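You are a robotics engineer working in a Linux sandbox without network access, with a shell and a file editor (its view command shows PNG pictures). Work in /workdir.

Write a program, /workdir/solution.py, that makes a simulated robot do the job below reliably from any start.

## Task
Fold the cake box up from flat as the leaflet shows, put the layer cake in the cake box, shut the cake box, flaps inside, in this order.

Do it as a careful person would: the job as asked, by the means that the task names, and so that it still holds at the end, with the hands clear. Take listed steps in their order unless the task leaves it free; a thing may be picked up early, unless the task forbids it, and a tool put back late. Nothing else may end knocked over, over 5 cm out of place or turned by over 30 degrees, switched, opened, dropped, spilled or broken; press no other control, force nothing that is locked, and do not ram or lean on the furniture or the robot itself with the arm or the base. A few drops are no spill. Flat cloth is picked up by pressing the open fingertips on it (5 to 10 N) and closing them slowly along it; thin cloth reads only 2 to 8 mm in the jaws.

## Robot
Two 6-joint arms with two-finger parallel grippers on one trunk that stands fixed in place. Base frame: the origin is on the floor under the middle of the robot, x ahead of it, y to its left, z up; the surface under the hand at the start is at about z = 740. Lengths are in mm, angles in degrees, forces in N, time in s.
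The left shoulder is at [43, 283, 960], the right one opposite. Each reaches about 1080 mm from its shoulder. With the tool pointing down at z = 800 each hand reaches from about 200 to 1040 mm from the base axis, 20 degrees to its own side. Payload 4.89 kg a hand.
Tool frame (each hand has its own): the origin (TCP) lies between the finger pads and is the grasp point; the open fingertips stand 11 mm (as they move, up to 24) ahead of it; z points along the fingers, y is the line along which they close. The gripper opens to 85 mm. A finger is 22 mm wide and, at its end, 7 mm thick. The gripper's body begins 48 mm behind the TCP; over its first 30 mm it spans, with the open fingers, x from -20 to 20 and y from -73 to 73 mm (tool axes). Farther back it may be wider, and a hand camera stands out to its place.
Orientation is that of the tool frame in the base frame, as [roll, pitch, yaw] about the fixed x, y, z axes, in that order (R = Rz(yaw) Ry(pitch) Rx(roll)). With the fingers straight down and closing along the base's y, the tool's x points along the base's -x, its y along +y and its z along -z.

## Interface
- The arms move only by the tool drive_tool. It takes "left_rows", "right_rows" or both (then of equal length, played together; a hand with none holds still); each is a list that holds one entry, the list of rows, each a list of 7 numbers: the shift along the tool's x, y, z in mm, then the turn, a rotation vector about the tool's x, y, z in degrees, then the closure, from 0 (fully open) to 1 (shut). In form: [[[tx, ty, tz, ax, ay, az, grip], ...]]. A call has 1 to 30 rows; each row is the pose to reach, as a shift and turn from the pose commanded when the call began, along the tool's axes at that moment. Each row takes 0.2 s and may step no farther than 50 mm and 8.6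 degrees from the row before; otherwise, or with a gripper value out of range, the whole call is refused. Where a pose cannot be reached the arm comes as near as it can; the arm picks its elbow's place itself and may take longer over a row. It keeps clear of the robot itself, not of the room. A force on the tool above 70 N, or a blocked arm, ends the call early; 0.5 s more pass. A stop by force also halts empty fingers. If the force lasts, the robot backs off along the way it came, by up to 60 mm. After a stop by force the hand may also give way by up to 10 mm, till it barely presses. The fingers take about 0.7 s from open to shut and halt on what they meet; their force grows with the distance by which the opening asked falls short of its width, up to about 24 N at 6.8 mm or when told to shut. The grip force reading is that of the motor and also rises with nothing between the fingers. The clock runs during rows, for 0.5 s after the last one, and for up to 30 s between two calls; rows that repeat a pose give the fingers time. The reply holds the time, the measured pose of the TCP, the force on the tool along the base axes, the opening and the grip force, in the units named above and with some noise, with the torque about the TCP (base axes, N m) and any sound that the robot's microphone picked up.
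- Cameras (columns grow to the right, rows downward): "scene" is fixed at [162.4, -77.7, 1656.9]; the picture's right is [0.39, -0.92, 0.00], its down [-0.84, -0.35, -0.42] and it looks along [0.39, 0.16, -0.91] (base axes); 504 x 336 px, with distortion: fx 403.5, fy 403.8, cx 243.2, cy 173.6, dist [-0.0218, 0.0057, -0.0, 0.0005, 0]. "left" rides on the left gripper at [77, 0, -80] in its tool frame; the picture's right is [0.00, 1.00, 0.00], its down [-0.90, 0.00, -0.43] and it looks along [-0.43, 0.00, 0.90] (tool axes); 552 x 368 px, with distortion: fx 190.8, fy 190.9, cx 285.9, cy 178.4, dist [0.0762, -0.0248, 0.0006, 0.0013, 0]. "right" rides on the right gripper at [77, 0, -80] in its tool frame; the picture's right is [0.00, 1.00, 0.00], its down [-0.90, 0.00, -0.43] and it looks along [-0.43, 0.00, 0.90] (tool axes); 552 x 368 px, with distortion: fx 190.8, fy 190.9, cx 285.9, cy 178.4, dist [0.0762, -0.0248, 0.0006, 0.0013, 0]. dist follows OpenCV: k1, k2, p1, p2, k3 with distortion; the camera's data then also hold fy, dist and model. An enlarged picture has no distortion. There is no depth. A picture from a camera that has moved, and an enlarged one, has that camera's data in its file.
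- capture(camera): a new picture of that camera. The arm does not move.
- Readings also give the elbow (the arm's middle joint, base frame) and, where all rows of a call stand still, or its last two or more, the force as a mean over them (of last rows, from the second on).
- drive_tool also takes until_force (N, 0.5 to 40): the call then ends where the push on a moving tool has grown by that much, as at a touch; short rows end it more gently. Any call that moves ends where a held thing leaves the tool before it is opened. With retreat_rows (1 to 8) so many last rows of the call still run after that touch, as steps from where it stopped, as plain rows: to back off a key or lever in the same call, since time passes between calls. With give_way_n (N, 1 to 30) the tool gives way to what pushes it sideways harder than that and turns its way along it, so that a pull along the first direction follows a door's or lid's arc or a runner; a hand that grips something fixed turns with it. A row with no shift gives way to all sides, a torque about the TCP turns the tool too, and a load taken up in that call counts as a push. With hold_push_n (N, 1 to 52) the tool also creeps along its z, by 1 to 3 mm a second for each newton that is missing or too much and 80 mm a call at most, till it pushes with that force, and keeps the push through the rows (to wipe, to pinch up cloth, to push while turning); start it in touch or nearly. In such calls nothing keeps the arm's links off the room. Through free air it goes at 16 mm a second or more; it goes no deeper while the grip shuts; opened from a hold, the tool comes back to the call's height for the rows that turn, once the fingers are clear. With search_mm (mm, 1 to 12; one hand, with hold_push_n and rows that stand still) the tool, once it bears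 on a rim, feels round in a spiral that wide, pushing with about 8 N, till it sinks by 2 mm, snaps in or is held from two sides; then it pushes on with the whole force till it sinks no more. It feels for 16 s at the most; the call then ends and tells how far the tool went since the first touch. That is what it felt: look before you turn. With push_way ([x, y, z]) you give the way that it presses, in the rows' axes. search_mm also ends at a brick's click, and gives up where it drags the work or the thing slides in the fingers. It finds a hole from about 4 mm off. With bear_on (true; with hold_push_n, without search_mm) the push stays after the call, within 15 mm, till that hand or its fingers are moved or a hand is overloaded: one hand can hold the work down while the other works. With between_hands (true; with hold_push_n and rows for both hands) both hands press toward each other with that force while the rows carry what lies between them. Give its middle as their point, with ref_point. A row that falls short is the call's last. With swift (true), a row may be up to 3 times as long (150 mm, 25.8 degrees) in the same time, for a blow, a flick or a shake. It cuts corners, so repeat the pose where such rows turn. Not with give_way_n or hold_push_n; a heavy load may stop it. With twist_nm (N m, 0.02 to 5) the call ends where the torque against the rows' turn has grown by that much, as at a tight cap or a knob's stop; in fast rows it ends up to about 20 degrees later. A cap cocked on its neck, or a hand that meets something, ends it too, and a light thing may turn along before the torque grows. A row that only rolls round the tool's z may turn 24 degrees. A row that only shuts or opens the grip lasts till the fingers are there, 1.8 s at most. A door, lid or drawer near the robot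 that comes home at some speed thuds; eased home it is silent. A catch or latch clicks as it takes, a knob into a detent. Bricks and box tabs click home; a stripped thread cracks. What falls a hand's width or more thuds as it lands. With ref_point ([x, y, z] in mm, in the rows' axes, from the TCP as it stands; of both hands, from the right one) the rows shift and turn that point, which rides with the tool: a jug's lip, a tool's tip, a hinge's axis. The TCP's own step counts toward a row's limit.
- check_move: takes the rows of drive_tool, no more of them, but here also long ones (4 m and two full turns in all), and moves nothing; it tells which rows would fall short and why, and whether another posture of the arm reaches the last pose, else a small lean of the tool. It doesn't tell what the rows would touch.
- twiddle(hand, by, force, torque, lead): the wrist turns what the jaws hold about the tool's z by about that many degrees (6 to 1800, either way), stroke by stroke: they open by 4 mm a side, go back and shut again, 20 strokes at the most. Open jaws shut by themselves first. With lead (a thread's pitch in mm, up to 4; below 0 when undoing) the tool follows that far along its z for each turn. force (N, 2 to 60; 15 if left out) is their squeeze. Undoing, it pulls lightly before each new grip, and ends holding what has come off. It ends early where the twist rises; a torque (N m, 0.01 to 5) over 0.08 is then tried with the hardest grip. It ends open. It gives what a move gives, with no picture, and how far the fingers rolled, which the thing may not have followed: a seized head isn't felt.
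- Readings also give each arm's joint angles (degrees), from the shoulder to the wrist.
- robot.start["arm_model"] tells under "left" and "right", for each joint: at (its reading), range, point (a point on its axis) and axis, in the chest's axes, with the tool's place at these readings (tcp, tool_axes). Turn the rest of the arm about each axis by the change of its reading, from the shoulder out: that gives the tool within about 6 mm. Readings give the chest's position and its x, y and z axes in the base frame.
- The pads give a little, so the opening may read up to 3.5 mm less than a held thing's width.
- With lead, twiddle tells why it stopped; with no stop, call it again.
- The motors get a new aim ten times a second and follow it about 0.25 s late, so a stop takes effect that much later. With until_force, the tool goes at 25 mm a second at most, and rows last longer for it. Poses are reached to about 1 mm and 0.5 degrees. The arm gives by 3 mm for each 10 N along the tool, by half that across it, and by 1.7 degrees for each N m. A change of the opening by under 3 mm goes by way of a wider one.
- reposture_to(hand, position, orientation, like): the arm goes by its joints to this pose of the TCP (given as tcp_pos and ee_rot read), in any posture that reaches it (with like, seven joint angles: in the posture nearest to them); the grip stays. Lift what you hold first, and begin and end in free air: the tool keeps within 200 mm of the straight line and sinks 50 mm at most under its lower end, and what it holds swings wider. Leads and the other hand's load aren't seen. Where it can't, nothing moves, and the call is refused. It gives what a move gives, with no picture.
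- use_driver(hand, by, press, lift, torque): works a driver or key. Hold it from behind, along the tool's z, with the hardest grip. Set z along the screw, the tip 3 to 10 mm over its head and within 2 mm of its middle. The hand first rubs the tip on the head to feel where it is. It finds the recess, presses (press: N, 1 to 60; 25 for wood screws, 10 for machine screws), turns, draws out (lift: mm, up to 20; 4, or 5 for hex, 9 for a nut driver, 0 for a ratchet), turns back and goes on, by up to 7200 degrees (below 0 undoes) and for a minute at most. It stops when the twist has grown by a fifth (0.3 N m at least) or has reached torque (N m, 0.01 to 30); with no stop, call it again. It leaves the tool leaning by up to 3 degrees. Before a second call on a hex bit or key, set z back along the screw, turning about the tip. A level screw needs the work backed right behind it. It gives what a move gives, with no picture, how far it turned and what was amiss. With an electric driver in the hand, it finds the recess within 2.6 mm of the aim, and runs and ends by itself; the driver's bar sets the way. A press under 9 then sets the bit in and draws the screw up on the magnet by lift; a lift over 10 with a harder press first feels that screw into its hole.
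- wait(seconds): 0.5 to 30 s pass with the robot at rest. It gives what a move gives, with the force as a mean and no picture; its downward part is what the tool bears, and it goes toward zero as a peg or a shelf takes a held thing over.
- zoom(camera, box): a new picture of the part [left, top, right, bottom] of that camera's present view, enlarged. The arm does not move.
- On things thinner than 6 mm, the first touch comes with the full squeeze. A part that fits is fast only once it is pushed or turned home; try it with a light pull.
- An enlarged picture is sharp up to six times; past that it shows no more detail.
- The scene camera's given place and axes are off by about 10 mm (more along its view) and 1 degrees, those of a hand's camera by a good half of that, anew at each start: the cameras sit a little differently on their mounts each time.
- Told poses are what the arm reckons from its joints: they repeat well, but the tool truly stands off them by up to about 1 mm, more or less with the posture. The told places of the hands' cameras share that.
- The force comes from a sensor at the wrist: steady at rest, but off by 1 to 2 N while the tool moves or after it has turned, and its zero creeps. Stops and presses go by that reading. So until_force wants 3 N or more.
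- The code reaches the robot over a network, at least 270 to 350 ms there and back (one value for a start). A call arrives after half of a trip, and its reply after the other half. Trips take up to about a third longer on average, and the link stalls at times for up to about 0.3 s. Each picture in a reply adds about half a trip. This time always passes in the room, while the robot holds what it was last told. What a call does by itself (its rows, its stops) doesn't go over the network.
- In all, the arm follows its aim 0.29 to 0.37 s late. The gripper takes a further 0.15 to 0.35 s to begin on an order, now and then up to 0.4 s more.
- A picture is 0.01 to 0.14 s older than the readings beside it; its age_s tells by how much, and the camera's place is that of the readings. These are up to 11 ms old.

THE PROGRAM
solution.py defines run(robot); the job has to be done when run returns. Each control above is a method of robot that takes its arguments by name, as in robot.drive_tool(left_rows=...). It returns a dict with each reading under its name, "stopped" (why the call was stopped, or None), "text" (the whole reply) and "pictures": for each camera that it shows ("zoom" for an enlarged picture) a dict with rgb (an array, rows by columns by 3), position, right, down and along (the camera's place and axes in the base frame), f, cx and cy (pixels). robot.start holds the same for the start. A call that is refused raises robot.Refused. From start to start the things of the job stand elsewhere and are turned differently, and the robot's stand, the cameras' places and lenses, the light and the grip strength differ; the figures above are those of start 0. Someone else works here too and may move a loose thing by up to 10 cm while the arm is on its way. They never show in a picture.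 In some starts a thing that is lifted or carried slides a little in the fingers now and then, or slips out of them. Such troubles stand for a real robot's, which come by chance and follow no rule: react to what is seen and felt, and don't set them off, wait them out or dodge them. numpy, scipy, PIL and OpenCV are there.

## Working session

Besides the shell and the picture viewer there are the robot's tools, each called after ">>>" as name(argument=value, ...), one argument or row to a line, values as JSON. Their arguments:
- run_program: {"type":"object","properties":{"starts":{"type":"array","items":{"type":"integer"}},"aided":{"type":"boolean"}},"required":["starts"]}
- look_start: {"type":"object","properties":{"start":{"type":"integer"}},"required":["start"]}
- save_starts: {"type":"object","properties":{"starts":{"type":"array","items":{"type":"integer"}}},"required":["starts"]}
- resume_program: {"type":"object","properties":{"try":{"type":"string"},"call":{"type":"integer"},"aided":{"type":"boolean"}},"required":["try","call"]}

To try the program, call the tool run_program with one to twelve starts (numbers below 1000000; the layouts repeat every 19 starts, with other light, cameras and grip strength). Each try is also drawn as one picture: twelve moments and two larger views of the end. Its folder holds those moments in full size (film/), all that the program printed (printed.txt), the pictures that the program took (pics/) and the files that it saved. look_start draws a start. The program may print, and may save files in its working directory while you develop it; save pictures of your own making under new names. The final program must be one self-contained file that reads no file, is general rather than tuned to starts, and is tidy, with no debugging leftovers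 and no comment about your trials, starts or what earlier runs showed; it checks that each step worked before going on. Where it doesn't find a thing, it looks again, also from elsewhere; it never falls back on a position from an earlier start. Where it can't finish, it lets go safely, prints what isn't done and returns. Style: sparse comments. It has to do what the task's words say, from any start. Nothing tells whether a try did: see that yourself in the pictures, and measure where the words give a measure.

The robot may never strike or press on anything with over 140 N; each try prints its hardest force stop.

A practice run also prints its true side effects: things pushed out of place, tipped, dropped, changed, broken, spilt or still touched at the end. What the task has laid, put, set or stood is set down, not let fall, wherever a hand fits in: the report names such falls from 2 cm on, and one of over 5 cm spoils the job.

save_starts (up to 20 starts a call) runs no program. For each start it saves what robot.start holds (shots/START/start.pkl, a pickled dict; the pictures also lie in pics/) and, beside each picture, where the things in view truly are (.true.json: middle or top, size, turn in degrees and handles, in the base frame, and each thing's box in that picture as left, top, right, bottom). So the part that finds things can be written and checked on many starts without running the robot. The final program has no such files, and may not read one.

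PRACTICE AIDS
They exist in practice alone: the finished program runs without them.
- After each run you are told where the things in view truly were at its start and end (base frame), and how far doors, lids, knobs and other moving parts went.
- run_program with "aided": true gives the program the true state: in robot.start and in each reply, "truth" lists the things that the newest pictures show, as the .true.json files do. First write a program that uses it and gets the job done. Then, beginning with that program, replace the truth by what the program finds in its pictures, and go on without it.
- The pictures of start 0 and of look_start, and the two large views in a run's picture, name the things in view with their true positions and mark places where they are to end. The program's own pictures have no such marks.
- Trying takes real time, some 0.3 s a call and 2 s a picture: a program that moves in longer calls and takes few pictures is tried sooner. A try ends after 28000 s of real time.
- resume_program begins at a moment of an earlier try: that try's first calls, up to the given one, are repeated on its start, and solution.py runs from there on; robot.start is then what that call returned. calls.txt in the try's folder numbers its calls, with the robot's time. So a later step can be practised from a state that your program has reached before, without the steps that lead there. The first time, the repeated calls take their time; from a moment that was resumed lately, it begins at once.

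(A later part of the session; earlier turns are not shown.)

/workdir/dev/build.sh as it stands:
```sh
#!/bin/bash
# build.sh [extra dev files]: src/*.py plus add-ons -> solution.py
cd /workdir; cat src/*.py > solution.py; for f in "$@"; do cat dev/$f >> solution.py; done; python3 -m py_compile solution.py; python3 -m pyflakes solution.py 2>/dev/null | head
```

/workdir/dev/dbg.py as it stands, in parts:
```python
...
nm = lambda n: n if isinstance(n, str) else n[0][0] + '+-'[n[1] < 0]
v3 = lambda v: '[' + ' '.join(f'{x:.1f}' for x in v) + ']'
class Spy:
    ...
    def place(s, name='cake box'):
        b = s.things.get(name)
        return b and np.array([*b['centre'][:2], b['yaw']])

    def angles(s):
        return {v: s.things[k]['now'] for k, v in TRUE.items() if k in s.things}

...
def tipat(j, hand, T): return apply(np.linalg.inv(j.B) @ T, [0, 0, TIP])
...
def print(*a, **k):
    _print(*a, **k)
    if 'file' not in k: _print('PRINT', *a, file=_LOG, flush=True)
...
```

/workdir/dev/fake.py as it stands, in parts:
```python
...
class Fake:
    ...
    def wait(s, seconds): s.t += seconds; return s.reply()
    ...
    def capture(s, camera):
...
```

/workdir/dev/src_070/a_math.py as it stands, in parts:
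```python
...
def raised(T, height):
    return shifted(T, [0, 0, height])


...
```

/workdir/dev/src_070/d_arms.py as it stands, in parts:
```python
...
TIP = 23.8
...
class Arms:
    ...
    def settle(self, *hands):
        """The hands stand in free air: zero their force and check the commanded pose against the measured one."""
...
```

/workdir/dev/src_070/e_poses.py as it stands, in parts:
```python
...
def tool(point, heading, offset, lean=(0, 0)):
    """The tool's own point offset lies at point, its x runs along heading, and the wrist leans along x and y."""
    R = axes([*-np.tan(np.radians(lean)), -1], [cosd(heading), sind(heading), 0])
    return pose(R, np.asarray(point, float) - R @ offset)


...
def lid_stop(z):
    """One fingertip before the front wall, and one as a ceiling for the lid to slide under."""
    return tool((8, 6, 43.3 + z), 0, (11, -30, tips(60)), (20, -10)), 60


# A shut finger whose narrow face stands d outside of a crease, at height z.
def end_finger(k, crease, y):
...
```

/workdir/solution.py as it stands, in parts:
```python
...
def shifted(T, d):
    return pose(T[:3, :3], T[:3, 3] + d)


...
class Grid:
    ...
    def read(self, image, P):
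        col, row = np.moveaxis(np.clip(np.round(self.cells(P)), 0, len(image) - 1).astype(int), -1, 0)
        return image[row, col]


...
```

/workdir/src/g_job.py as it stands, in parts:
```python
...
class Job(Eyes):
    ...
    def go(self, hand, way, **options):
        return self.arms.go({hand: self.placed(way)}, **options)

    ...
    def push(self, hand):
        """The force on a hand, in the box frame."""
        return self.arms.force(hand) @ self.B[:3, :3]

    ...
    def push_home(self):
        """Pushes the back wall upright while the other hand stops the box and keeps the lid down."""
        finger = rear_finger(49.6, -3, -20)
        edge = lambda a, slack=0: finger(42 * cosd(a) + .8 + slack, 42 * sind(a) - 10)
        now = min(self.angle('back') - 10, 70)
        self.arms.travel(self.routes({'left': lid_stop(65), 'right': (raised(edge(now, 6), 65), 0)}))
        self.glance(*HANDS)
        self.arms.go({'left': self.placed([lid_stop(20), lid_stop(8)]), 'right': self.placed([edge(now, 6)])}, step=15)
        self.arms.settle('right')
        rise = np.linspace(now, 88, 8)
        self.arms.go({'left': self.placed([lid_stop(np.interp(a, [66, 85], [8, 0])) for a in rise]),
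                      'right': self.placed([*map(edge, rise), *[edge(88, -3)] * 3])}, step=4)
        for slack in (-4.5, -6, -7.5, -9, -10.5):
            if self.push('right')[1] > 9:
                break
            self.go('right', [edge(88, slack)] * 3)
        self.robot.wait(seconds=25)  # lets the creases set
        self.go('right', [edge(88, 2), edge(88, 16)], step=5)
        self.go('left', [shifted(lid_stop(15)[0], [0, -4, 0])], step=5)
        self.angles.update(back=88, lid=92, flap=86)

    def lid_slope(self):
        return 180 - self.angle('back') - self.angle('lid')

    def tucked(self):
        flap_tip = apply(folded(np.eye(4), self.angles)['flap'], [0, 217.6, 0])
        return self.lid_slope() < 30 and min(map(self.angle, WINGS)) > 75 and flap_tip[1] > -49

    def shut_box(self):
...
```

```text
truly, parts that move: cake box right front ear turns from 90 (shut) to 0 (open) degrees: -0 at the start, -49.3 to 143.3 on the way, 89.5 at the end; cake box inner wall turns from 90 (shut) to 0 (open) degrees: -0 at the start, -0 to 148 on the way, 93.2 at the end; cake box right side turns from 90 (shut) to 0 (open) degrees: -0 at the start, -0 to 156.6 on the way, 88.9 at the end; cake box wall top turns from 90 (shut) to 0 (open) degrees: -0 at the start, -0 to 87.9 on the way, 85.8 at the end; cake box front wall turns from 90 (shut) to 0 (open) degrees: -0 at the start, -0.1 to 90.7 on the way, 89.3 at the end; cake box left front ear turns from 90 (shut) to 0 (open) degrees: -0 at the start, -46.9 to 147.2 on the way, 89.5 at the end; cake box right lid wing turns from 90 (shut) to 0 (open) degrees: 0 at the start, 0 to 98.4 on the way, 87.3 at the end; cake box back wall turns from 90 (shut) to 0 (open) degrees: -0 at the start, -0.6 to 92.1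 on the way, 91.3 at the end
The box is folded up and shut, with the cake in it.

start 2293: the program ran to its end; ended at 690 s after 367 calls; force stops 0; side effects: none; picture: runs/071_start2293/film.png
truly, at the start (base frame, mm): cake box middle [779.0, 71.0, 741.0], turned -141.0 degrees; layer cake middle [625.0, -81.0, 767.0], turned -49.0 degrees; cake box inside top [780.0, 70.0, 742.0], turned -141.0 degrees; cake box inner wall middle [706.0, 162.0, 741.0], turned to -0.0 degrees (shut 90.0, open 0.0); cake box wall top middle [720.0, 144.0, 741.0], turned to -0.0 degrees (shut 90.0, open 0.0); cake box front wall middle [735.0, 126.0, 741.0], turned to -0.0 degrees (shut 90.0, open 0.0); cake box left front ear middle [819.0, 199.0, 741.0], turned to -0.0 degrees (shut 90.0, open 0.0); cake box right front ear middle [646.0, 59.0, 741.0], turned to -0.0 degrees (shut 90.0, open 0.0); cake box left side middle [866.0, 142.0, 741.0], turned to -0.0 degrees (shut 90.0, open 0.0); cake box right side middle [692.0, 1.0, 741.0], turned to -0.0 degrees (shut 90.0, open 0.0); cake board middle [625.0, -81.0, 746.0], turned -53.0 degrees; cake box back wall middle [824.0, 16.0, 741.0], turned to 0.0 degrees (shut 90.0, open 0.0); cake box right lid wing middle [788.0, -102.0, 741.0], turned to 0.0 degrees (shut 90.0, open 0.0)
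truly, at the end (base frame, mm): cake box inside top [770.0, 144.0, 742.0], turned 80.0 degrees; cake box lid middle [768.0, 145.0, 783.0], turned to 89.0 degrees (shut 90.0, open 0.0); cake box right lid wing middle [786.0, 231.0, 768.0], turned to 87.3 degrees (shut 90.0, open 0.0); cake box left lid wing middle [756.0, 57.0, 768.0], turned to 87.3 degrees (shut 90.0, open 0.0); cake box right side middle [787.0, 234.0, 762.0], turned to 89.0 degrees (shut 90.0, open 0.0); cake box left side middle [756.0, 54.0, 762.0], turned to 89.0 degrees (shut 90.0, open 0.0); cake box wall top middle [818.0, 136.0, 783.0], turned to 87.9 degrees (shut 90.0, open 0.0); cake box back wall middle [723.0, 152.0, 762.0], turned to 90.8 degrees (shut 90.0, open 0.0); cake box inner wall middle [815.0, 137.0, 762.0], turned to 91.1 degrees (shut 90.0, open 0.0); cake box front wall middle [821.0, 136.0, 762.0], turned to 89.3 degrees (shut 90.0, open 0.0); cake board middle [625.0, -81.0, 746.0], turned -53.0 degrees; box leaflet middle [1043.0, -116.0, 873.0], turned -136.0 degrees
truly, parts that move: cake box inner wall turns from 90 (shut) to 0 (open) degrees: -0 at the start, -0 to 145.1 on the way, 91.1 at the end; cake box wall top turns from 90 (shut) to 0 (open) degrees: -0 at the start, -0 to 90.1 on the way, 87.9 at the end; cake box front wall turns from 90 (shut) to 0 (open) degrees: -0 at the start, -0 to 90.7 on the way, 89.3 at the end; cake box left front ear turns from 90 (shut) to 0 (open) degrees: -0 at the start, -35.2 to 138.8 on the way, 89.5 at the end; cake box right front ear turns from 90 (shut) to 0 (open) degrees: -0 at the start, -39 to 141.4 on the way, 89.5 at the end; cake box left side turns from 90 (shut) to 0 (open) degrees: -0 at the start, -0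 to 153.2 on the way, 89 at the end; cake box right side turns from 90 (shut) to 0 (open) degrees: -0 at the start, -0.1 to 154.1 on the way, 89 at the end; cake box back wall turns from 90 (shut) to 0 (open) degrees: 0 at the start, -0.6 to 91 on the way, 90.8 at the end
The box is folded up and shut, with the cake in it.

start 2295: the program ran to its end; ended at 560 s after 280 calls; force stops 0; side effects: none; picture: runs/071_start2295/film.png
truly, at the start (base frame, mm): cake box middle [801.0, 126.0, 741.0], turned -23.0 degrees; layer cake middle [673.0, -142.0, 767.0], turned -156.0 degrees; cake box inside top [802.0, 127.0, 742.0], turned -23.0 degrees; cake board middle [673.0, -142.0, 746.0], turned -160.0 degrees; cake box left side middle [698.0, 169.0, 741.0], turned to -0.0 degrees (shut 90.0, open 0.0); cake box left lid wing middle [760.0, 295.0, 741.0], turned to 0.0 degrees (shut 90.0, open 0.0); cake box left front ear middle [670.0, 100.0, 741.0], turned to -0.0 degrees (shut 90.0, open 0.0); cake box inner wall middle [756.0, 17.0, 741.0], turned to -0.0 degrees (shut 90.0, open 0.0); cake box wall top middle [765.0, 39.0, 741.0], turned to -0.0 degrees (shut 90.0, open 0.0); cake box back wall middle [828.0, 191.0, 741.0], turned to 0.0 degrees (shut 90.0, open 0.0); cake box lid middle [854.0, 253.0, 741.0], turned to 0.0 degrees (shut 90.0, open 0.0); cake box front wall middle [774.0, 60.0, 741.0], turned to -0.0 degrees (shut 90.0, open 0.0); cake box lid flap middle [878.0, 311.0, 741.0], turned to 0.0 degrees (shut 90.0, open 0.0)
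truly, at the end (base frame, mm): cake box inside top [725.0, 123.0, 742.0], turned 110.0 degrees; cake box lid middle [724.0, 122.0, 783.0], turned to 88.4 degrees (shut 90.0, open 0.0); cake box right lid wing middle [696.0, 206.0, 768.0], turned to 87.3 degrees (shut 90.0, open 0.0); cake box left lid wing middle [757.0, 40.0, 768.0], turned to 87.3 degrees (shut 90.0, open 0.0); cake box right side middle [695.0, 209.0, 762.0], turned to 88.9 degrees (shut 90.0, open 0.0); cake box left side middle [758.0, 37.0, 762.0], turned to 88.9 degrees (shut 90.0, open 0.0); cake box wall top middle [771.0, 140.0, 783.0], turned to 85.6 degrees (shut 90.0, open 0.0); cake box back wall middle [680.0, 106.0, 762.0], turned to 91.2 degrees (shut 90.0, open 0.0); cake box inner wall middle [768.0, 139.0, 763.0], turned to 93.4 degrees (shut 90.0, open 0.0); cake box front wall middle [773.0, 140.0, 762.0], turned to 89.3 degrees (shut 90.0, open 0.0); cake board middle [673.0, -142.0, 746.0], turned -160.0 degrees
truly, parts that move: cake box left side turns from 90 (shut) to 0 (open) degrees: -0 at the start, -0 to 154.9 on the way, 88.9 at the end; cake box left lid wing turns from 90 (shut) to 0 (open) degrees: 0 at the start, 0 to 97.9 on the way, 87.3 at the end; cake box left front ear turns from 90 (shut) to 0 (open) degrees: -0 at the start, -43 to 146.1 on the way, 89.5 at the end; cake box inner wall turns from 90 (shut) to 0 (open) degrees: -0 at the start, -0 to 146.3 on the way, 93.4 at the end; cake box wall top turns from 90 (shut) to 0 (open) degrees: -0 at the start, -0 to 87.8 on the way, 85.6 at the end; cake box back wall turns from 90 (shut) to 0 (open) degrees: 0 at the start, -0.6 to 92.1 on the way, 91.2 at the end; cake box lid turns from 90 (shut)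 to 0 (open) degrees: 0 at the start, -0.1 to 96.7 on the way, 88.4 at the end; cake box front wall turns from 90 (shut) to 0 (open) degrees: -0 at the start, -0.1 to 90.7 on the way, 89.3 at the end
The box is folded up and shut, with the cake in it.
```

View /workdir/runs/071_start2283/film.png

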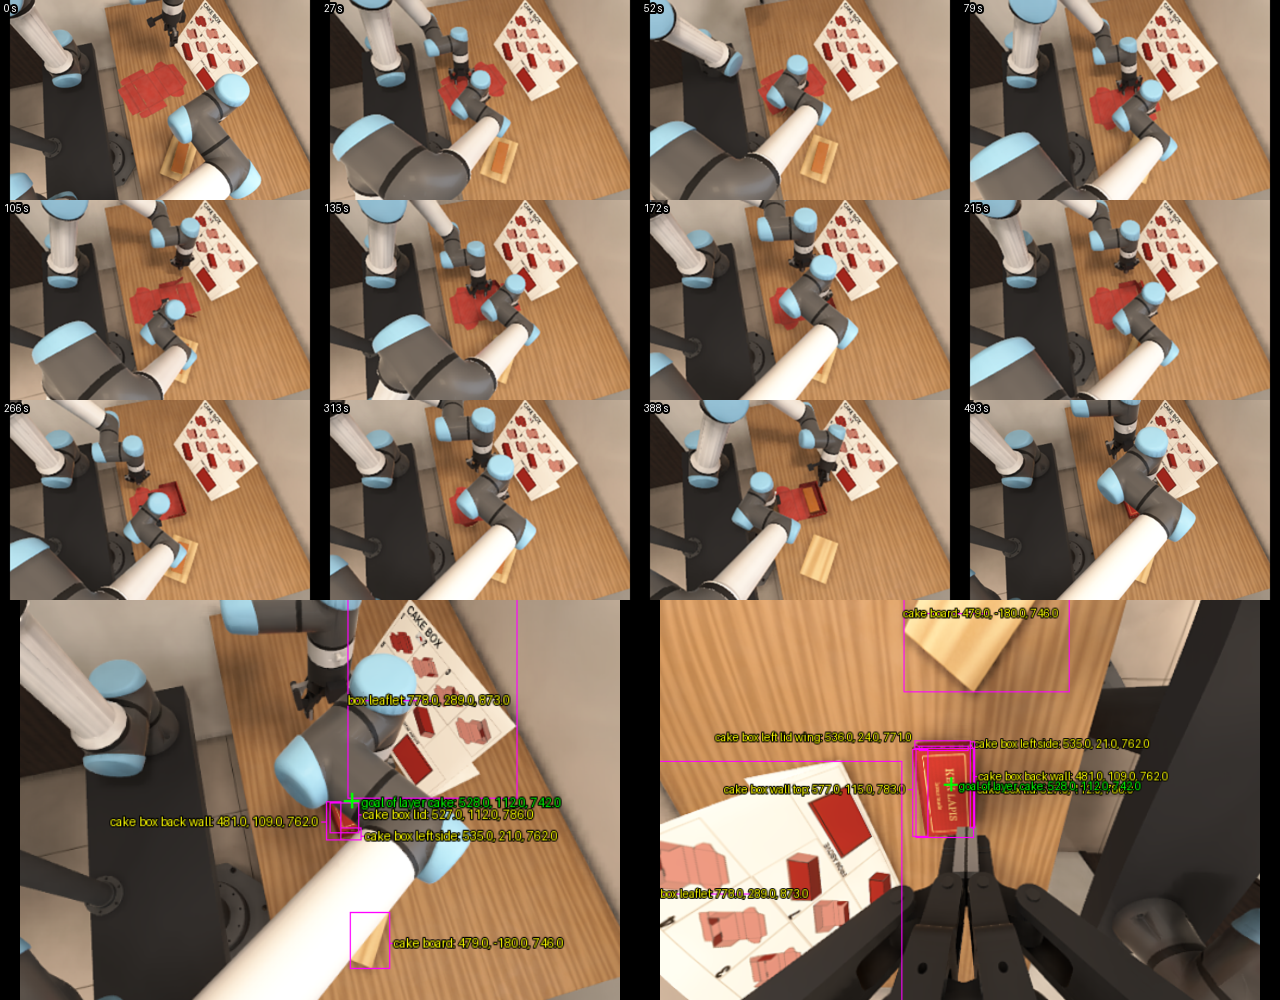

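```bash
cd /workdir; for s in 2283 2288; do echo $s; tail -24 runs/071_start$s/calls.txt | tr '\n' ';'; echo; done; ls runs/071_start2283/pics | tail -6; for s in 53 74 80; do sed -n '/^push_home/,$p' runs/070_start$s/log.txt | cut -c1-190; done
```

```text
2283
249 426.4 s drive_tool;250 429.1 s drive_tool;251 430.7 s drive_tool;252 434.7 s drive_tool;253 435.0 s capture;254 435.5 s capture;255 436.4 s check_move;256 440.7 s drive_tool;257 441.0 s capture;258 441.5 s capture;259 443.9 s drive_tool;260 447.2 s drive_tool;261 448.8 s drive_tool;262 450.2 s drive_tool;263 451.7 s drive_tool;264 453.2 s drive_tool;265 454.6 s drive_tool;266 480.5 s wait;267 482.6 s drive_tool;268 484.9 s drive_tool;269 489.4 s drive_tool;270 489.7 s capture;271 490.2 s capture;272 492.5 s drive_tool;
2288
250 449.5 s drive_tool;251 452.0 s drive_tool;252 453.8 s drive_tool;253 457.7 s drive_tool;254 458.1 s capture;255 458.7 s capture;256 460.3 s check_move;257 464.7 s drive_tool;258 465.1 s capture;259 465.7 s capture;260 468.9 s drive_tool;261 473.4 s drive_tool;262 475.6 s drive_tool;263 477.1 s drive_tool;264 478.7 s drive_tool;265 480.3 s drive_tool;266 506.1 s wait;267 508.2 s drive_tool;268 509.7 s drive_tool;269 511.2 s drive_tool;270 515.8 s drive_tool;271 516.2 s capture;272 516.7 s capture;273 519.2 s drive_tool;
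298_right.json
298_right.png
311_left.json
311_left.png
312_right.json
312_right.png
push_home [] #258
    glance lr err[1.9 -0.9 0.1] d0.6 sh1.00 n396
    go right tip[-3.6 59.1 31.8] l[0.7 -0.5 0.8] r[0.6 1.8 0.3] err[1.3 3.1 -1.0] back=89 lid=90 w+=87 w-=87 flap=90
    go right tip[-3.6 57.2 31.8] l[1.1 -1.2 0.8] r[-0.3 3.2 0.5] err[1.6 4.1 -1.0] back=91 lid=88 w+=87 w-=87 flap=92
    go right tip[-3.4 56.4 31.6] l[1.3 -2.6 1.0] r[-1.0 3.7 0.3] err[1.6 4.1 -1.0] back=91 lid=88 w+=87 w-=87 flap=93
    go right tip[-3.6 55.9 31.6] l[1.1 -3.9 0.7] r[-0.2 5.9 0.8] err[1.9 5.0 -1.0] back=91 lid=88 w+=87 w-=87 flap=93
    go right tip[-2.8 54.8 31.9] l[1.8 -5.9 0.8] r[-0.8 8.2 1.2] err[1.3 6.3 -1.0] back=91 lid=88 w+=87 w-=87 flap=93
    go right tip[-3.6 79.2 31.4] l[0.4 -0.6 3.0] r[0.0 0.0 0.0] err[1.3 3.1 -1.0] back=91 lid=87 w+=87 w-=87 flap=93
    go left tip[-4.6 -27.8 52.5] l[0.7 1.3 0.5] r[0.1 -0.1 -0.1] err[1.3 3.1 -1.0] back=91 lid=87 w+=87 w-=87 flap=93
  look #275 t509 [723.0 127.4 108.8] err[1.6 0.5 -0.2] sh0.98 w+=88/87 w-=88/87 flap=86/93 back=92/91 lid=92/87
PRINT The box is folded up and shut, with the cake in it.
before wait s+=89 s-=89 e+=90 e-=90 front=89 ridge=88 inner=91 back=91 lid=87 w+=87 w-=87 flap=93
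end #278 t533 s+=89 s-=89 e+=90 e-=90 front=89 ridge=88 inner=91 back=91 lid=87 w+=87 w-=87 flap=93
push_home [] #267
    glance lr err[-0.9 0.4 0.1] d1.0 sh1.00 n403
    go right tip[-3.0 58.3 32.3] l[-0.1 -0.6 0.3] r[0.8 2.0 -0.1] err[-1.3 3.3 0.1] back=90 lid=91 w+=87 w-=87 flap=89
    go right tip[-3.2 56.7 32.3] l[-0.4 -1.8 -0.2] r[0.2 3.7 0.2] err[-0.3 4.3 0.1] back=91 lid=89 w+=87 w-=87 flap=91
    go right tip[-3.4 56.0 32.2] l[0.6 -3.7 -0.9] r[-1.8 4.7 1.0] err[-0.2 4.3 -0.9] back=91 lid=89 w+=87 w-=87 flap=92
    go right tip[-3.2 55.5 32.2] l[0.7 -4.4 -1.0] r[-0.9 6.5 1.2] err[-1.2 5.3 -0.9] back=91 lid=89 w+=87 w-=87 flap=92
    go right tip[-3.1 54.9 32.6] l[-0.2 -6.3 -1.8] r[-0.4 7.7 1.7] err[-1.2 6.3 -0.9] back=91 lid=89 w+=87 w-=87 flap=92
    go right tip[-3.1 79.0 32.3] l[-0.3 0.1 -0.2] r[-0.7 -0.4 0.1] err[-0.4 -1.7 -0.9] back=90 lid=91 w+=87 w-=87 flap=90
    go left tip[-3.3 -27.9 52.3] l[-0.4 0.4 -1.2] r[-0.7 -0.4 -0.7] err[-0.4 -1.7 -0.9] back=90 lid=91 w+=87 w-=87 flap=90
  look #285 t527 [508.3 44.0 91.7] err[-1.0 0.8 -0.3] sh0.92 ridge=92/85 inner=87/94 w+=88/87 w-=88/87 flap=86/90 back=91/90 lid=92/91
PRINT The box is folded up and shut, with the cake in it.
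before wait s+=89 s-=89 e+=90 e-=90 front=89 ridge=85 inner=94 back=90 lid=91 w+=87 w-=87 flap=90
end #288 t551 s+=89 s-=89 e+=90 e-=90 front=89 ridge=85 inner=94 back=90 lid=91 w+=87 w-=87 flap=90
push_home [] #274
    glance lr err[0.2 -0.7 -0.5] d1.2 sh0.99 n387
    go right tip[-3.2 59.1 32.0] l[-0.1 -1.0 0.5] r[0.8 2.2 0.0] err[0.5 3.4 -0.5] back=89 lid=91 w+=87 w-=87 flap=89
    go right tip[-3.5 57.3 32.0] l[-0.3 -1.4 0.3] r[1.0 2.8 0.7] err[0.5 3.4 -0.5] back=91 lid=89 w+=87 w-=87 flap=92
    go right tip[-3.9 55.8 31.9] l[-0.8 -6.9 0.0] r[-0.1 6.3 1.3] err[0.5 5.4 -0.5] back=91 lid=89 w+=87 w-=87 flap=92
    go right tip[-3.1 55.9 32.0] l[0.4 -4.7 0.2] r[-0.9 6.6 1.0] err[0.5 4.4 -0.5] back=91 lid=89 w+=87 w-=87 flap=92
    go right tip[-3.2 55.0 32.2] l[0.2 -6.2 -0.4] r[-0.3 8.4 1.4] err[0.5 5.4 -0.5] back=91 lid=89 w+=87 w-=87 flap=92
    go right tip[-2.9 78.5 32.0] l[-0.3 -1.4 0.6] r[-0.0 -0.4 -0.3] err[0.4 2.4 -0.5] back=91 lid=88 w+=87 w-=87 flap=92
    go left tip[-3.8 -26.6 52.1] l[-0.4 -0.2 0.1] r[0.1 0.2 -0.4] err[0.4 2.4 -0.5] back=91 lid=88 w+=87 w-=87 flap=92
  look #291 t538 [576.8 103.9 92.1] err[-0.1 0.2 0.1] sh0.96 w+=88/87 w-=88/87 flap=86/92 back=93/91 lid=92/88
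PRINT The box is folded up and shut, with the cake in it.
before wait s+=89 s-=89 e+=90 e-=90 front=89 ridge=87 inner=92 back=91 lid=88 w+=87 w-=87 flap=92
end #294 t563 s+=89 s-=89 e+=90 e-=90 front=89 ridge=87 inner=92 back=91 lid=88 w+=87 w-=87 flap=92
```

```bash
cd /workdir; cat > dev/r.py <<'E'


def resume(spy):
    j = Job(spy)
    for c in ('scene', 'left', 'right'): spy.capture(camera=c)
    b = spy.things.get('cake box') or spy.things['inside top']
    j.place = np.array([*b['centre'][:2], b['yaw']]); j.locked = True
    def tell(w):
        for c in ('left', 'right'): spy.capture(camera=c)
        print(f't{spy.t:.0f}', w, ' '.join(f'{nm(n)}={a:.1f}' for n, a in spy.angles().items() if n in ('back', 'lid', 'flap')), 'l', v3(j.push('left')), 'tip', v3(tipat(j, 'left', j.arms.place('left'))))
    tell('start')
    j.go('left', [raised(np.linalg.inv(j.B) @ j.arms.aim['left'], 15)], step=5); tell('left up')
    j.go('left', [raised(np.linalg.inv(j.B) @ j.arms.aim['left'], 40)], step=15); tell('left up more')
    spy.wait(seconds=10); tell('10 s')
    spy.wait(seconds=30); tell('40 s')
    pat = lambda z: (tool((8, -28, z), 0, (11, 0, TIP), (20, -10)), 0)
    j.go('left', [pat(90)]); j.go('left', [pat(56)]); j.arms.settle('left')
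    for z in (46, 43, 41, 39):
        j.go('left', [pat(z)] * 3, step=4); tell(f'pat {z}')
        if j.push('left')[2] > 5: break
    j.go('left', [pat(60)], step=4); tell('off')
    spy.wait(seconds=10); tell('10 s')
    spy.wait(seconds=30); tell('40 s')
E
dev/build.sh dbg.py r.py
```

```text
(no output)
```

>>> resume_program(
  try="071_start2283",
  call=267,
  aided=true,
)

```text
start 2283: the program ran to its end; ended at 615 s after 42 calls; force stops 0; side effects: none; picture: runs/072_start2283/film.png
truly, at the start (base frame, mm): cake box middle [410.0, 207.0, 741.0], turned -73.0 degrees; layer cake middle [479.0, -180.0, 767.0], turned 59.0 degrees; cake box inside top [411.0, 207.0, 742.0], turned -73.0 degrees; cake box left lid wing middle [514.0, 346.0, 741.0], turned to 0.0 degrees (shut 90.0, open 0.0); cake box lid middle [541.0, 247.0, 741.0], turned to 0.0 degrees (shut 90.0, open 0.0); cake box lid flap middle [602.0, 266.0, 741.0], turned to 0.0 degrees (shut 90.0, open 0.0); cake board middle [479.0, -180.0, 746.0], turned 55.0 degrees; cake box back wall middle [477.0, 228.0, 741.0], turned to 0.0 degrees (shut 90.0, open 0.0); box leaflet middle [778.0, 289.0, 873.0], turned -77.0 degrees; cake box right lid wing middle [574.0, 150.0, 741.0], turned to 0.0 degrees (shut 90.0, open 0.0); cake box left side middle [377.0, 314.0, 741.0], turned to -0.0 degrees (shut 90.0, open 0.0); cake box right side middle [443.0, 100.0, 741.0], turned to -0.0 degrees (shut 90.0, open 0.0); cake box front wall middle [342.0, 186.0, 741.0], turned to -0.0 degrees (shut 90.0, open 0.0); cake box left front ear middle [306.0, 292.0, 741.0], turned to -0.0 degrees (shut 90.0, open 0.0); cake box wall top middle [320.0, 179.0, 741.0], turned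 to -0.0 degrees (shut 90.0, open 0.0); cake box right front ear middle [371.0, 78.0, 741.0], turned to -0.0 degrees (shut 90.0, open 0.0)
truly, at the end (base frame, mm): cake box middle [529.0, 113.0, 741.0], turned 94.0 degrees; cake box inside top [528.0, 112.0, 742.0], turned 94.0 degrees; cake box wall top middle [576.0, 116.0, 783.0], turned to 88.8 degrees (shut 90.0, open 0.0); cake box back wall middle [480.0, 109.0, 762.0], turned to 91.2 degrees (shut 90.0, open 0.0); cake box lid middle [526.0, 112.0, 780.0], turned to 92.3 degrees (shut 90.0, open 0.0); cake box inner wall middle [574.0, 115.0, 762.0], turned to 90.2 degrees (shut 90.0, open 0.0); cake box front wall middle [579.0, 116.0, 762.0], turned to 89.3 degrees (shut 90.0, open 0.0); cake box lid flap middle [571.0, 115.0, 760.0], turned to 88.1 degrees (shut 90.0, open 0.0); cake box right lid wing middle [522.0, 200.0, 765.0], turned to 87.4 degrees (shut 90.0, open 0.0); cake box right side middle [523.0, 204.0, 762.0], turned to 89.1 degrees (shut 90.0, open 0.0); cake box left side middle [535.0, 21.0, 762.0], turned to 89.1 degrees (shut 90.0, open 0.0); box leaflet middle [778.0, 289.0, 873.0], turned -77.0 degrees; cake board middle [479.0, -180.0, 746.0], turned 55.0 degrees
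truly, parts that move: cake box left lid wing turns from 90 (shut) to 0 (open) degrees: 0 at the start, 0 to 99.8 on the way, 87.4 at the end; cake box lid turns from 90 (shut) to 0 (open) degrees: 0 at the start, 0 to 95.7 on the way, 92.3 at the end; cake box lid flap turns from 90 (shut) to 0 (open) degrees: 0 at the start, 0 to 155.5 on the way, 88.1 at the end; cake box back wall turns from 90 (shut) to 0 (open) degrees: 0 at the start, -0.7 to 92.1 on the way, 91.2 at the end; cake box right lid wing turns from 90 (shut) to 0 (open) degrees: 0 at the start, 0 to 98.8 on the way, 87.4 at the end; cake box left side turns from 90 (shut) to 0 (open) degrees: -0 at the start, -0 to 156 on the way, 89.1 at the end; cake box right side turns from 90 (shut) to 0 (open) degrees: -0 at the start, -0 to 155.3 on the way, 89.1 at the end; cake box front wall turns from 90 (shut) to 0 (open) degrees: -0 at the start, -0.1 to 90.6 on the way, 89.3 at the end
t483 start back=91.4 lid=85.2 flap=95.7 l [0.0 0.0 0.0] tip [-4.1 -19.5 38.6]
t487 left up back=91.3 lid=85.3 flap=94.7 l [0.1 1.5 -2.7] tip [-4.0 -19.1 52.4]
t489 left up more back=91.3 lid=85.3 flap=94.7 l [0.6 1.7 -3.1] tip [-4.0 -19.5 92.8]
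t501 10 s back=91.3 lid=85.3 flap=94.7 l [0.6 1.7 -3.1] tip [-4.0 -19.5 92.8]
t533 40 s back=91.3 lid=85.3 flap=94.7 l [0.6 1.7 -3.1] tip [-4.0 -19.5 92.8]
t539 pat 46 back=91.3 lid=87.4 flap=92.9 l [-0.6 -0.7 1.0] tip [-2.9 -28.9 49.3]
t541 pat 43 back=91.2 lid=89.5 flap=91.0 l [-0.4 -0.9 0.7] tip [-2.9 -28.9 46.7]
t544 pat 41 back=91.2 lid=90.7 flap=89.8 l [-0.5 -0.3 0.6] tip [-2.8 -28.7 44.6]
t546 pat 39 back=91.3 lid=92.3 flap=88.1 l [-0.1 -0.4 0.7] tip [-2.6 -28.8 42.4]
t549 off back=91.2 lid=92.3 flap=88.1 l [-0.1 -0.2 -1.5] tip [-2.2 -28.3 63.3]
t561 10 s back=91.2 lid=92.3 flap=88.1 l [-0.1 -0.2 -1.5] tip [-2.2 -28.3 63.3]
t593 40 s back=91.2 lid=92.3 flap=88.1 l [-0.1 -0.2 -1.5] tip [-2.2 -28.3 63.3]
```

```bash
cd /workdir; cp -r src dev/src_071; python3 - <<'E'
def sub(p,*pairs):
    s=open(p).read()
    for a,b in pairs:
        assert s.count(a)==1,(p,a); s=s.replace(a,b)
    open(p,'w').write(s)
sub('src/e_poses.py',("""# A shut finger whose narrow""","""def lid_finger(z):
    return tool((8, -28, 42.8 + z), 0, (11, 0, TIP), (20, -10)), 0


# A shut finger whose narrow"""))
sub('src/g_job.py',
("""        self.go('left', [shifted(lid_stop(15)[0], [0, -4, 0])], step=5)
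        self.angles.update(back=88, lid=92, flap=86)
""","""        self.go('left', [shifted(lid_stop(15)[0], [0, -4, 0])], step=5)
        self.press_lid()
        self.angles.update(back=90, lid=90, flap=89)

    def press_lid(self):
        \"\"\"Presses the front of the lid down flush with the walls.\"\"\"
        self.go('left', [lid_stop(35), lid_finger(20), *[lid_finger(10)] * 3], step=10)
        self.arms.settle('left')
        self.go('left', [*[lid_finger(0)] * 4, lid_finger(12)], step=4)
"""))
E
dev/build.sh dbg.py; timeout 400 python3 dev/fake.py 19 2>&1 | tail -4 | cut -c1-120; dev/build.sh; cp solution.py dev/solution_073.py; grep -c 'development add-on' solution.py
```

```text
PRINT The box is folded up and shut, with the cake in it.
before wait 
end #252 t442 
 11.235041618347168
0
```

>>> run_program(
  starts=[2302,2303,2305,2307,2309,2312,2313,2315,2316,2317,2308,2314],
  aided=false,
)

```text
start 2302: the program ran to its end; ended at 526 s after 279 calls; force stops 0; side effects: none; picture: runs/073_start2302/film.png
truly, at the start (base frame, mm): cake box middle [410.0, 207.0, 741.0], turned -73.0 degrees; layer cake middle [479.0, -180.0, 767.0], turned 59.0 degrees; cake box inside top [411.0, 207.0, 742.0], turned -73.0 degrees; cake board middle [479.0, -180.0, 746.0], turned 55.0 degrees; cake box left lid wing middle [514.0, 346.0, 741.0], turned to 0.0 degrees (shut 90.0, open 0.0); box leaflet middle [778.0, 289.0, 873.0], turned -77.0 degrees; cake box lid flap middle [602.0, 266.0, 741.0], turned to 0.0 degrees (shut 90.0, open 0.0); cake box lid middle [541.0, 247.0, 741.0], turned to 0.0 degrees (shut 90.0, open 0.0); cake box back wall middle [477.0, 228.0, 741.0], turned to 0.0 degrees (shut 90.0, open 0.0);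 cake box left side middle [377.0, 314.0, 741.0], turned to -0.0 degrees (shut 90.0, open 0.0); cake box right lid wing middle [574.0, 150.0, 741.0], turned to 0.0 degrees (shut 90.0, open 0.0); cake box right side middle [443.0, 100.0, 741.0], turned to -0.0 degrees (shut 90.0, open 0.0); cake box left front ear middle [306.0, 292.0, 741.0], turned to -0.0 degrees (shut 90.0, open 0.0); cake box front wall middle [342.0, 186.0, 741.0], turned to -0.0 degrees (shut 90.0, open 0.0); cake box right front ear middle [371.0, 78.0, 741.0], turned to -0.0 degrees (shut 90.0, open 0.0)
truly, at the end (base frame, mm): cake box inside top [525.0, 104.0, 742.0], turned 95.0 degrees; cake box lid middle [524.0, 104.0, 783.0], turned to 89.0 degrees (shut 90.0, open 0.0); cake box right lid wing middle [519.0, 192.0, 768.0], turned to 87.3 degrees (shut 90.0, open 0.0); cake box left lid wing middle [534.0, 16.0, 768.0], turned to 87.3 degrees (shut 90.0, open 0.0); cake box right side middle [519.0, 195.0, 762.0], turned to 89.1 degrees (shut 90.0, open 0.0); cake box left side middle [534.0, 13.0, 762.0], turned to 89.1 degrees (shut 90.0, open 0.0); cake box wall top middle [574.0, 108.0, 783.0], turned to 89.1 degrees (shut 90.0, open 0.0); cake box back wall middle [477.0, 100.0, 762.0], turned to 91.2 degrees (shut 90.0, open 0.0); cake box inner wall middle [571.0, 108.0, 762.0], turned to 89.9 degrees (shut 90.0, open 0.0); cake box front wall middle [576.0, 108.0, 762.0], turned to 89.3 degrees (shut 90.0, open 0.0); cake board middle [479.0, -180.0, 746.0], turned 55.0 degrees; box leaflet middle [778.0, 289.0, 873.0], turned -77.0 degrees
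truly, parts that move: cake box left lid wing turns from 90 (shut) to 0 (open) degrees: 0 at the start, 0 to 101 on the way, 87.3 at the end; cake box lid flap turns from 90 (shut) to 0 (open) degrees: 0 at the start, 0 to 154.7 on the way, 91.4 at the end; cake box lid turns from 90 (shut) to 0 (open) degrees: 0 at the start, 0 to 97.4 on the way, 89 at the end; cake box back wall turns from 90 (shut) to 0 (open) degrees: 0 at the start, -1.1 to 92.1 on the way, 91.2 at the end; cake box left side turns from 90 (shut) to 0 (open) degrees: -0 at the start, -0 to 155.4 on the way, 89.1 at the end; cake box right lid wing turns from 90 (shut) to 0 (open) degrees: 0 at the start, 0 to 98.5 on the way, 87.3 at the end; cake box right side turns from 90 (shut) to 0 (open) degrees: -0 at the start, -0 to 156.2 on the way, 89.1 at the end; cake box left front ear turns from 90 (shut) to 0 (open) degrees: -0 at the start, -44.5 to 141.5 on the way, 89.5 at the end
The box is folded up and shut, with the cake in it.

start 2303: the program ran to its end; ended at 538 s after 297 calls; force stops 0; side effects: none; picture: runs/073_start2303/film.png
truly, at the start (base frame, mm): cake box middle [503.0, 224.0, 741.0], turned -149.0 degrees; layer cake middle [541.0, -186.0, 767.0], turned 53.0 degrees; cake box inside top [504.0, 223.0, 742.0], turned -149.0 degrees; cake box left front ear middle [560.0, 346.0, 741.0], turned to -0.0 degrees (shut 90.0, open 0.0); cake box inner wall middle [442.0, 324.0, 741.0], turned to -0.0 degrees (shut 90.0, open 0.0); cake box wall top middle [454.0, 305.0, 741.0], turned to -0.0 degrees (shut 90.0, open 0.0); cake box front wall middle [466.0, 285.0, 741.0], turned to -0.0 degrees (shut 90.0, open 0.0); cake box left side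 middle [599.0, 282.0, 741.0], turned to -0.0 degrees (shut 90.0, open 0.0); cake board middle [541.0, -186.0, 746.0], turned 49.0 degrees; cake box lid flap middle [607.0, 53.0, 741.0], turned to 0.0 degrees (shut 90.0, open 0.0); cake box right lid wing middle [488.0, 51.0, 741.0], turned to 0.0 degrees (shut 90.0, open 0.0); cake box lid middle [574.0, 107.0, 741.0], turned to 0.0 degrees (shut 90.0, open 0.0); box leaflet middle [802.0, 284.0, 873.0], turned -88.0 degrees; cake box back wall middle [540.0, 164.0, 741.0], turned to 0.0 degrees (shut 90.0, open 0.0); cake box right front ear middle [369.0, 230.0, 741.0], turned to -0.0 degrees (shut 90.0, open 0.0); cake box right side middle [407.0, 166.0, 741.0], turned to -0.0 degrees (shut 90.0, open 0.0)
truly, at the end (base frame, mm): cake box inside top [518.0, 95.0, 742.0], turned 119.0 degrees; cake box lid middle [517.0, 94.0, 783.0], turned to 89.2 degrees (shut 90.0, open 0.0); cake box left lid wing middle [561.0, 18.0, 767.0], turned to 87.4 degrees (shut 90.0, open 0.0); cake box right lid wing middle [477.0, 173.0, 767.0], turned to 87.4 degrees (shut 90.0, open 0.0); cake box left side middle [563.0, 15.0, 762.0], turned to 89.4 degrees (shut 90.0, open 0.0); cake box right side middle [475.0, 175.0, 762.0], turned to 89.4 degrees (shut 90.0, open 0.0); cake box wall top middle [561.0, 118.0, 783.0], turned to 93.0 degrees (shut 90.0, open 0.0); cake box back wall middle [476.0, 72.0, 762.0], turned to 91.2 degrees (shut 90.0, open 0.0); cake box inner wall middle [558.0, 117.0, 762.0], turned to 86.0 degrees (shut 90.0, open 0.0); cake box front wall middle [563.0, 119.0, 762.0], turned to 89.3 degrees (shut 90.0, open 0.0); cake board middle [541.0, -186.0, 746.0], turned 49.0 degrees; box leaflet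 middle [802.0, 284.0, 873.0], turned -88.0 degrees
truly, parts that move: cake box left front ear turns from 90 (shut) to 0 (open) degrees: -0 at the start, -44.5 to 143.2 on the way, 89.5 at the end; cake box inner wall turns from 90 (shut) to 0 (open) degrees: -0 at the start, -0 to 148.2 on the way, 86 at the end; cake box wall top turns from 90 (shut) to 0 (open) degrees: -0 at the start, -1 to 95.1 on the way, 93 at the end; cake box front wall turns from 90 (shut) to 0 (open) degrees: -0 at the start, -0.1 to 91.4 on the way, 89.3 at the end; cake box left side turns from 90 (shut) to 0 (open) degrees: -0 at the start, -0 to 155.5 on the way, 89.4 at the end; cake box lid flap turns from 90 (shut) to 0 (open) degrees: 0 at the start, -0.1 to 154.3 on the way, 91.3 at the end; cake box right lid wing turns from 90 (shut) to 0 (open) degrees: 0 at the start, 0 to 98.7 on the way, 87.4 at the end; cake box lid turns from 90 (shut) to 0 (open) degrees: 0 at the start, 0 to 96.2 on the way, 89.2 at the end
locking the front wall: the inner wall jammed on the ears
The box is folded up and shut, with the cake in it.

start 2305: the program ran to its end; ended at 538 s after 279 calls; force stops 0; side effects: none; picture: runs/073_start2305/film.png
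truly, at the start (base frame, mm): cake box middle [451.0, 128.0, 741.0], turned -10.0 degrees; layer cake middle [477.0, -171.0, 767.0], turned -24.0 degrees; cake box inside top [452.0, 129.0, 742.0], turned -10.0 degrees; cake box right lid wing middle [577.0, 248.0, 741.0], turned to 0.0 degrees (shut 90.0, open 0.0); cake box lid flap middle [487.0, 326.0, 741.0], turned to 0.0 degrees (shut 90.0, open 0.0); cake box lid middle [476.0, 264.0, 741.0], turned to 0.0 degrees (shut 90.0, open 0.0); cake box back wall middle [464.0, 198.0, 741.0], turned to 0.0 degrees (shut 90.0, open 0.0); cake box left lid wing middle [375.0, 285.0, 741.0], turned to 0.0 degrees (shut 90.0, open 0.0); cake box right side middle [562.0, 108.0, 741.0], turned to -0.0 degrees (shut 90.0, open 0.0); cake board middle [477.0, -171.0, 746.0], turned -28.0 degrees; cake box left side middle [341.0, 148.0, 741.0], turned to -0.0 degrees (shut 90.0, open 0.0); cake box front wall middle [439.0, 59.0, 741.0], turned to -0.0 degrees (shut 90.0, open 0.0); cake box right front ear middle [548.0, 35.0, 741.0], turned to -0.0 degrees (shut 90.0, open 0.0); box leaflet middle [754.0, 38.0, 873.0], turned -103.0 degrees; cake box wall top middle [435.0, 36.0, 741.0], turned to -0.0 degrees (shut 90.0, open 0.0); cake box inner wall middle [431.0, 13.0, 741.0], turned to -0.0 degrees (shut 90.0, open 0.0)
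truly, at the end (base frame, mm): cake box inside top [531.0, 268.0, 742.0], turned 92.0 degrees; cake box lid middle [529.0, 268.0, 782.0], turned to 89.4 degrees (shut 90.0, open 0.0); cake box right lid wing middle [529.0, 357.0, 767.0], turned to 87.3 degrees (shut 90.0, open 0.0); cake box left lid wing middle [535.0, 180.0, 767.0], turned to 87.3 degrees (shut 90.0, open 0.0); cake box right side middle [529.0, 360.0, 762.0], turned to 88.9 degrees (shut 90.0, open 0.0); cake box left side middle [535.0, 177.0, 762.0], turned to 88.9 degrees (shut 90.0, open 0.0); cake box wall top middle [580.0, 270.0, 783.0], turned to 85.2 degrees (shut 90.0, open 0.0); cake box back wall middle [483.0, 267.0, 762.0], turned to 91.2 degrees (shut 90.0, open 0.0); cake box inner wall middle [577.0, 270.0, 763.0], turned to 93.8 degrees (shut 90.0, open 0.0); cake box front wall middle [582.0, 270.0, 762.0], turned to 89.3 degrees (shut 90.0, open 0.0); box leaflet middle [754.0, 38.0, 873.0], turned -103.0 degrees
truly, parts that move: cake box right lid wing turns from 90 (shut) to 0 (open) degrees: 0 at the start, 0 to 95.4 on the way, 87.3 at the end; cake box lid flap turns from 90 (shut) to 0 (open) degrees: 0 at the start, 0 to 153.2 on the way, 91 at the end; cake box lid turns from 90 (shut) to 0 (open) degrees: 0 at the start, -0.1 to 94.2 on the way, 89.4 at the end; cake box back wall turns from 90 (shut) to 0 (open) degrees: 0 at the start, -2.2 to 92.1 on the way, 91.2 at the end; cake box left lid wing turns from 90 (shut) to 0 (open) degrees: 0 at the start, 0 to 102 on the way, 87.3 at the end; cake box right side turns from 90 (shut) to 0 (open) degrees: -0 at the start, -0 to 154.4 on the way, 88.9 at the end; cake box left side turns from 90 (shut) to 0 (open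) degrees: -0 at the start, -0 to 156.7 on the way, 88.9 at the end; cake box front wall turns from 90 (shut) to 0 (open) degrees: -0 at the start, -0.1 to 90.6 on the way, 89.3 at the end
The box is folded up and shut, with the cake in it.

start 2307: the program ran to its end; ended at 498 s after 277 calls; force stops 0; side effects: none; picture: runs/073_start2307/film.png
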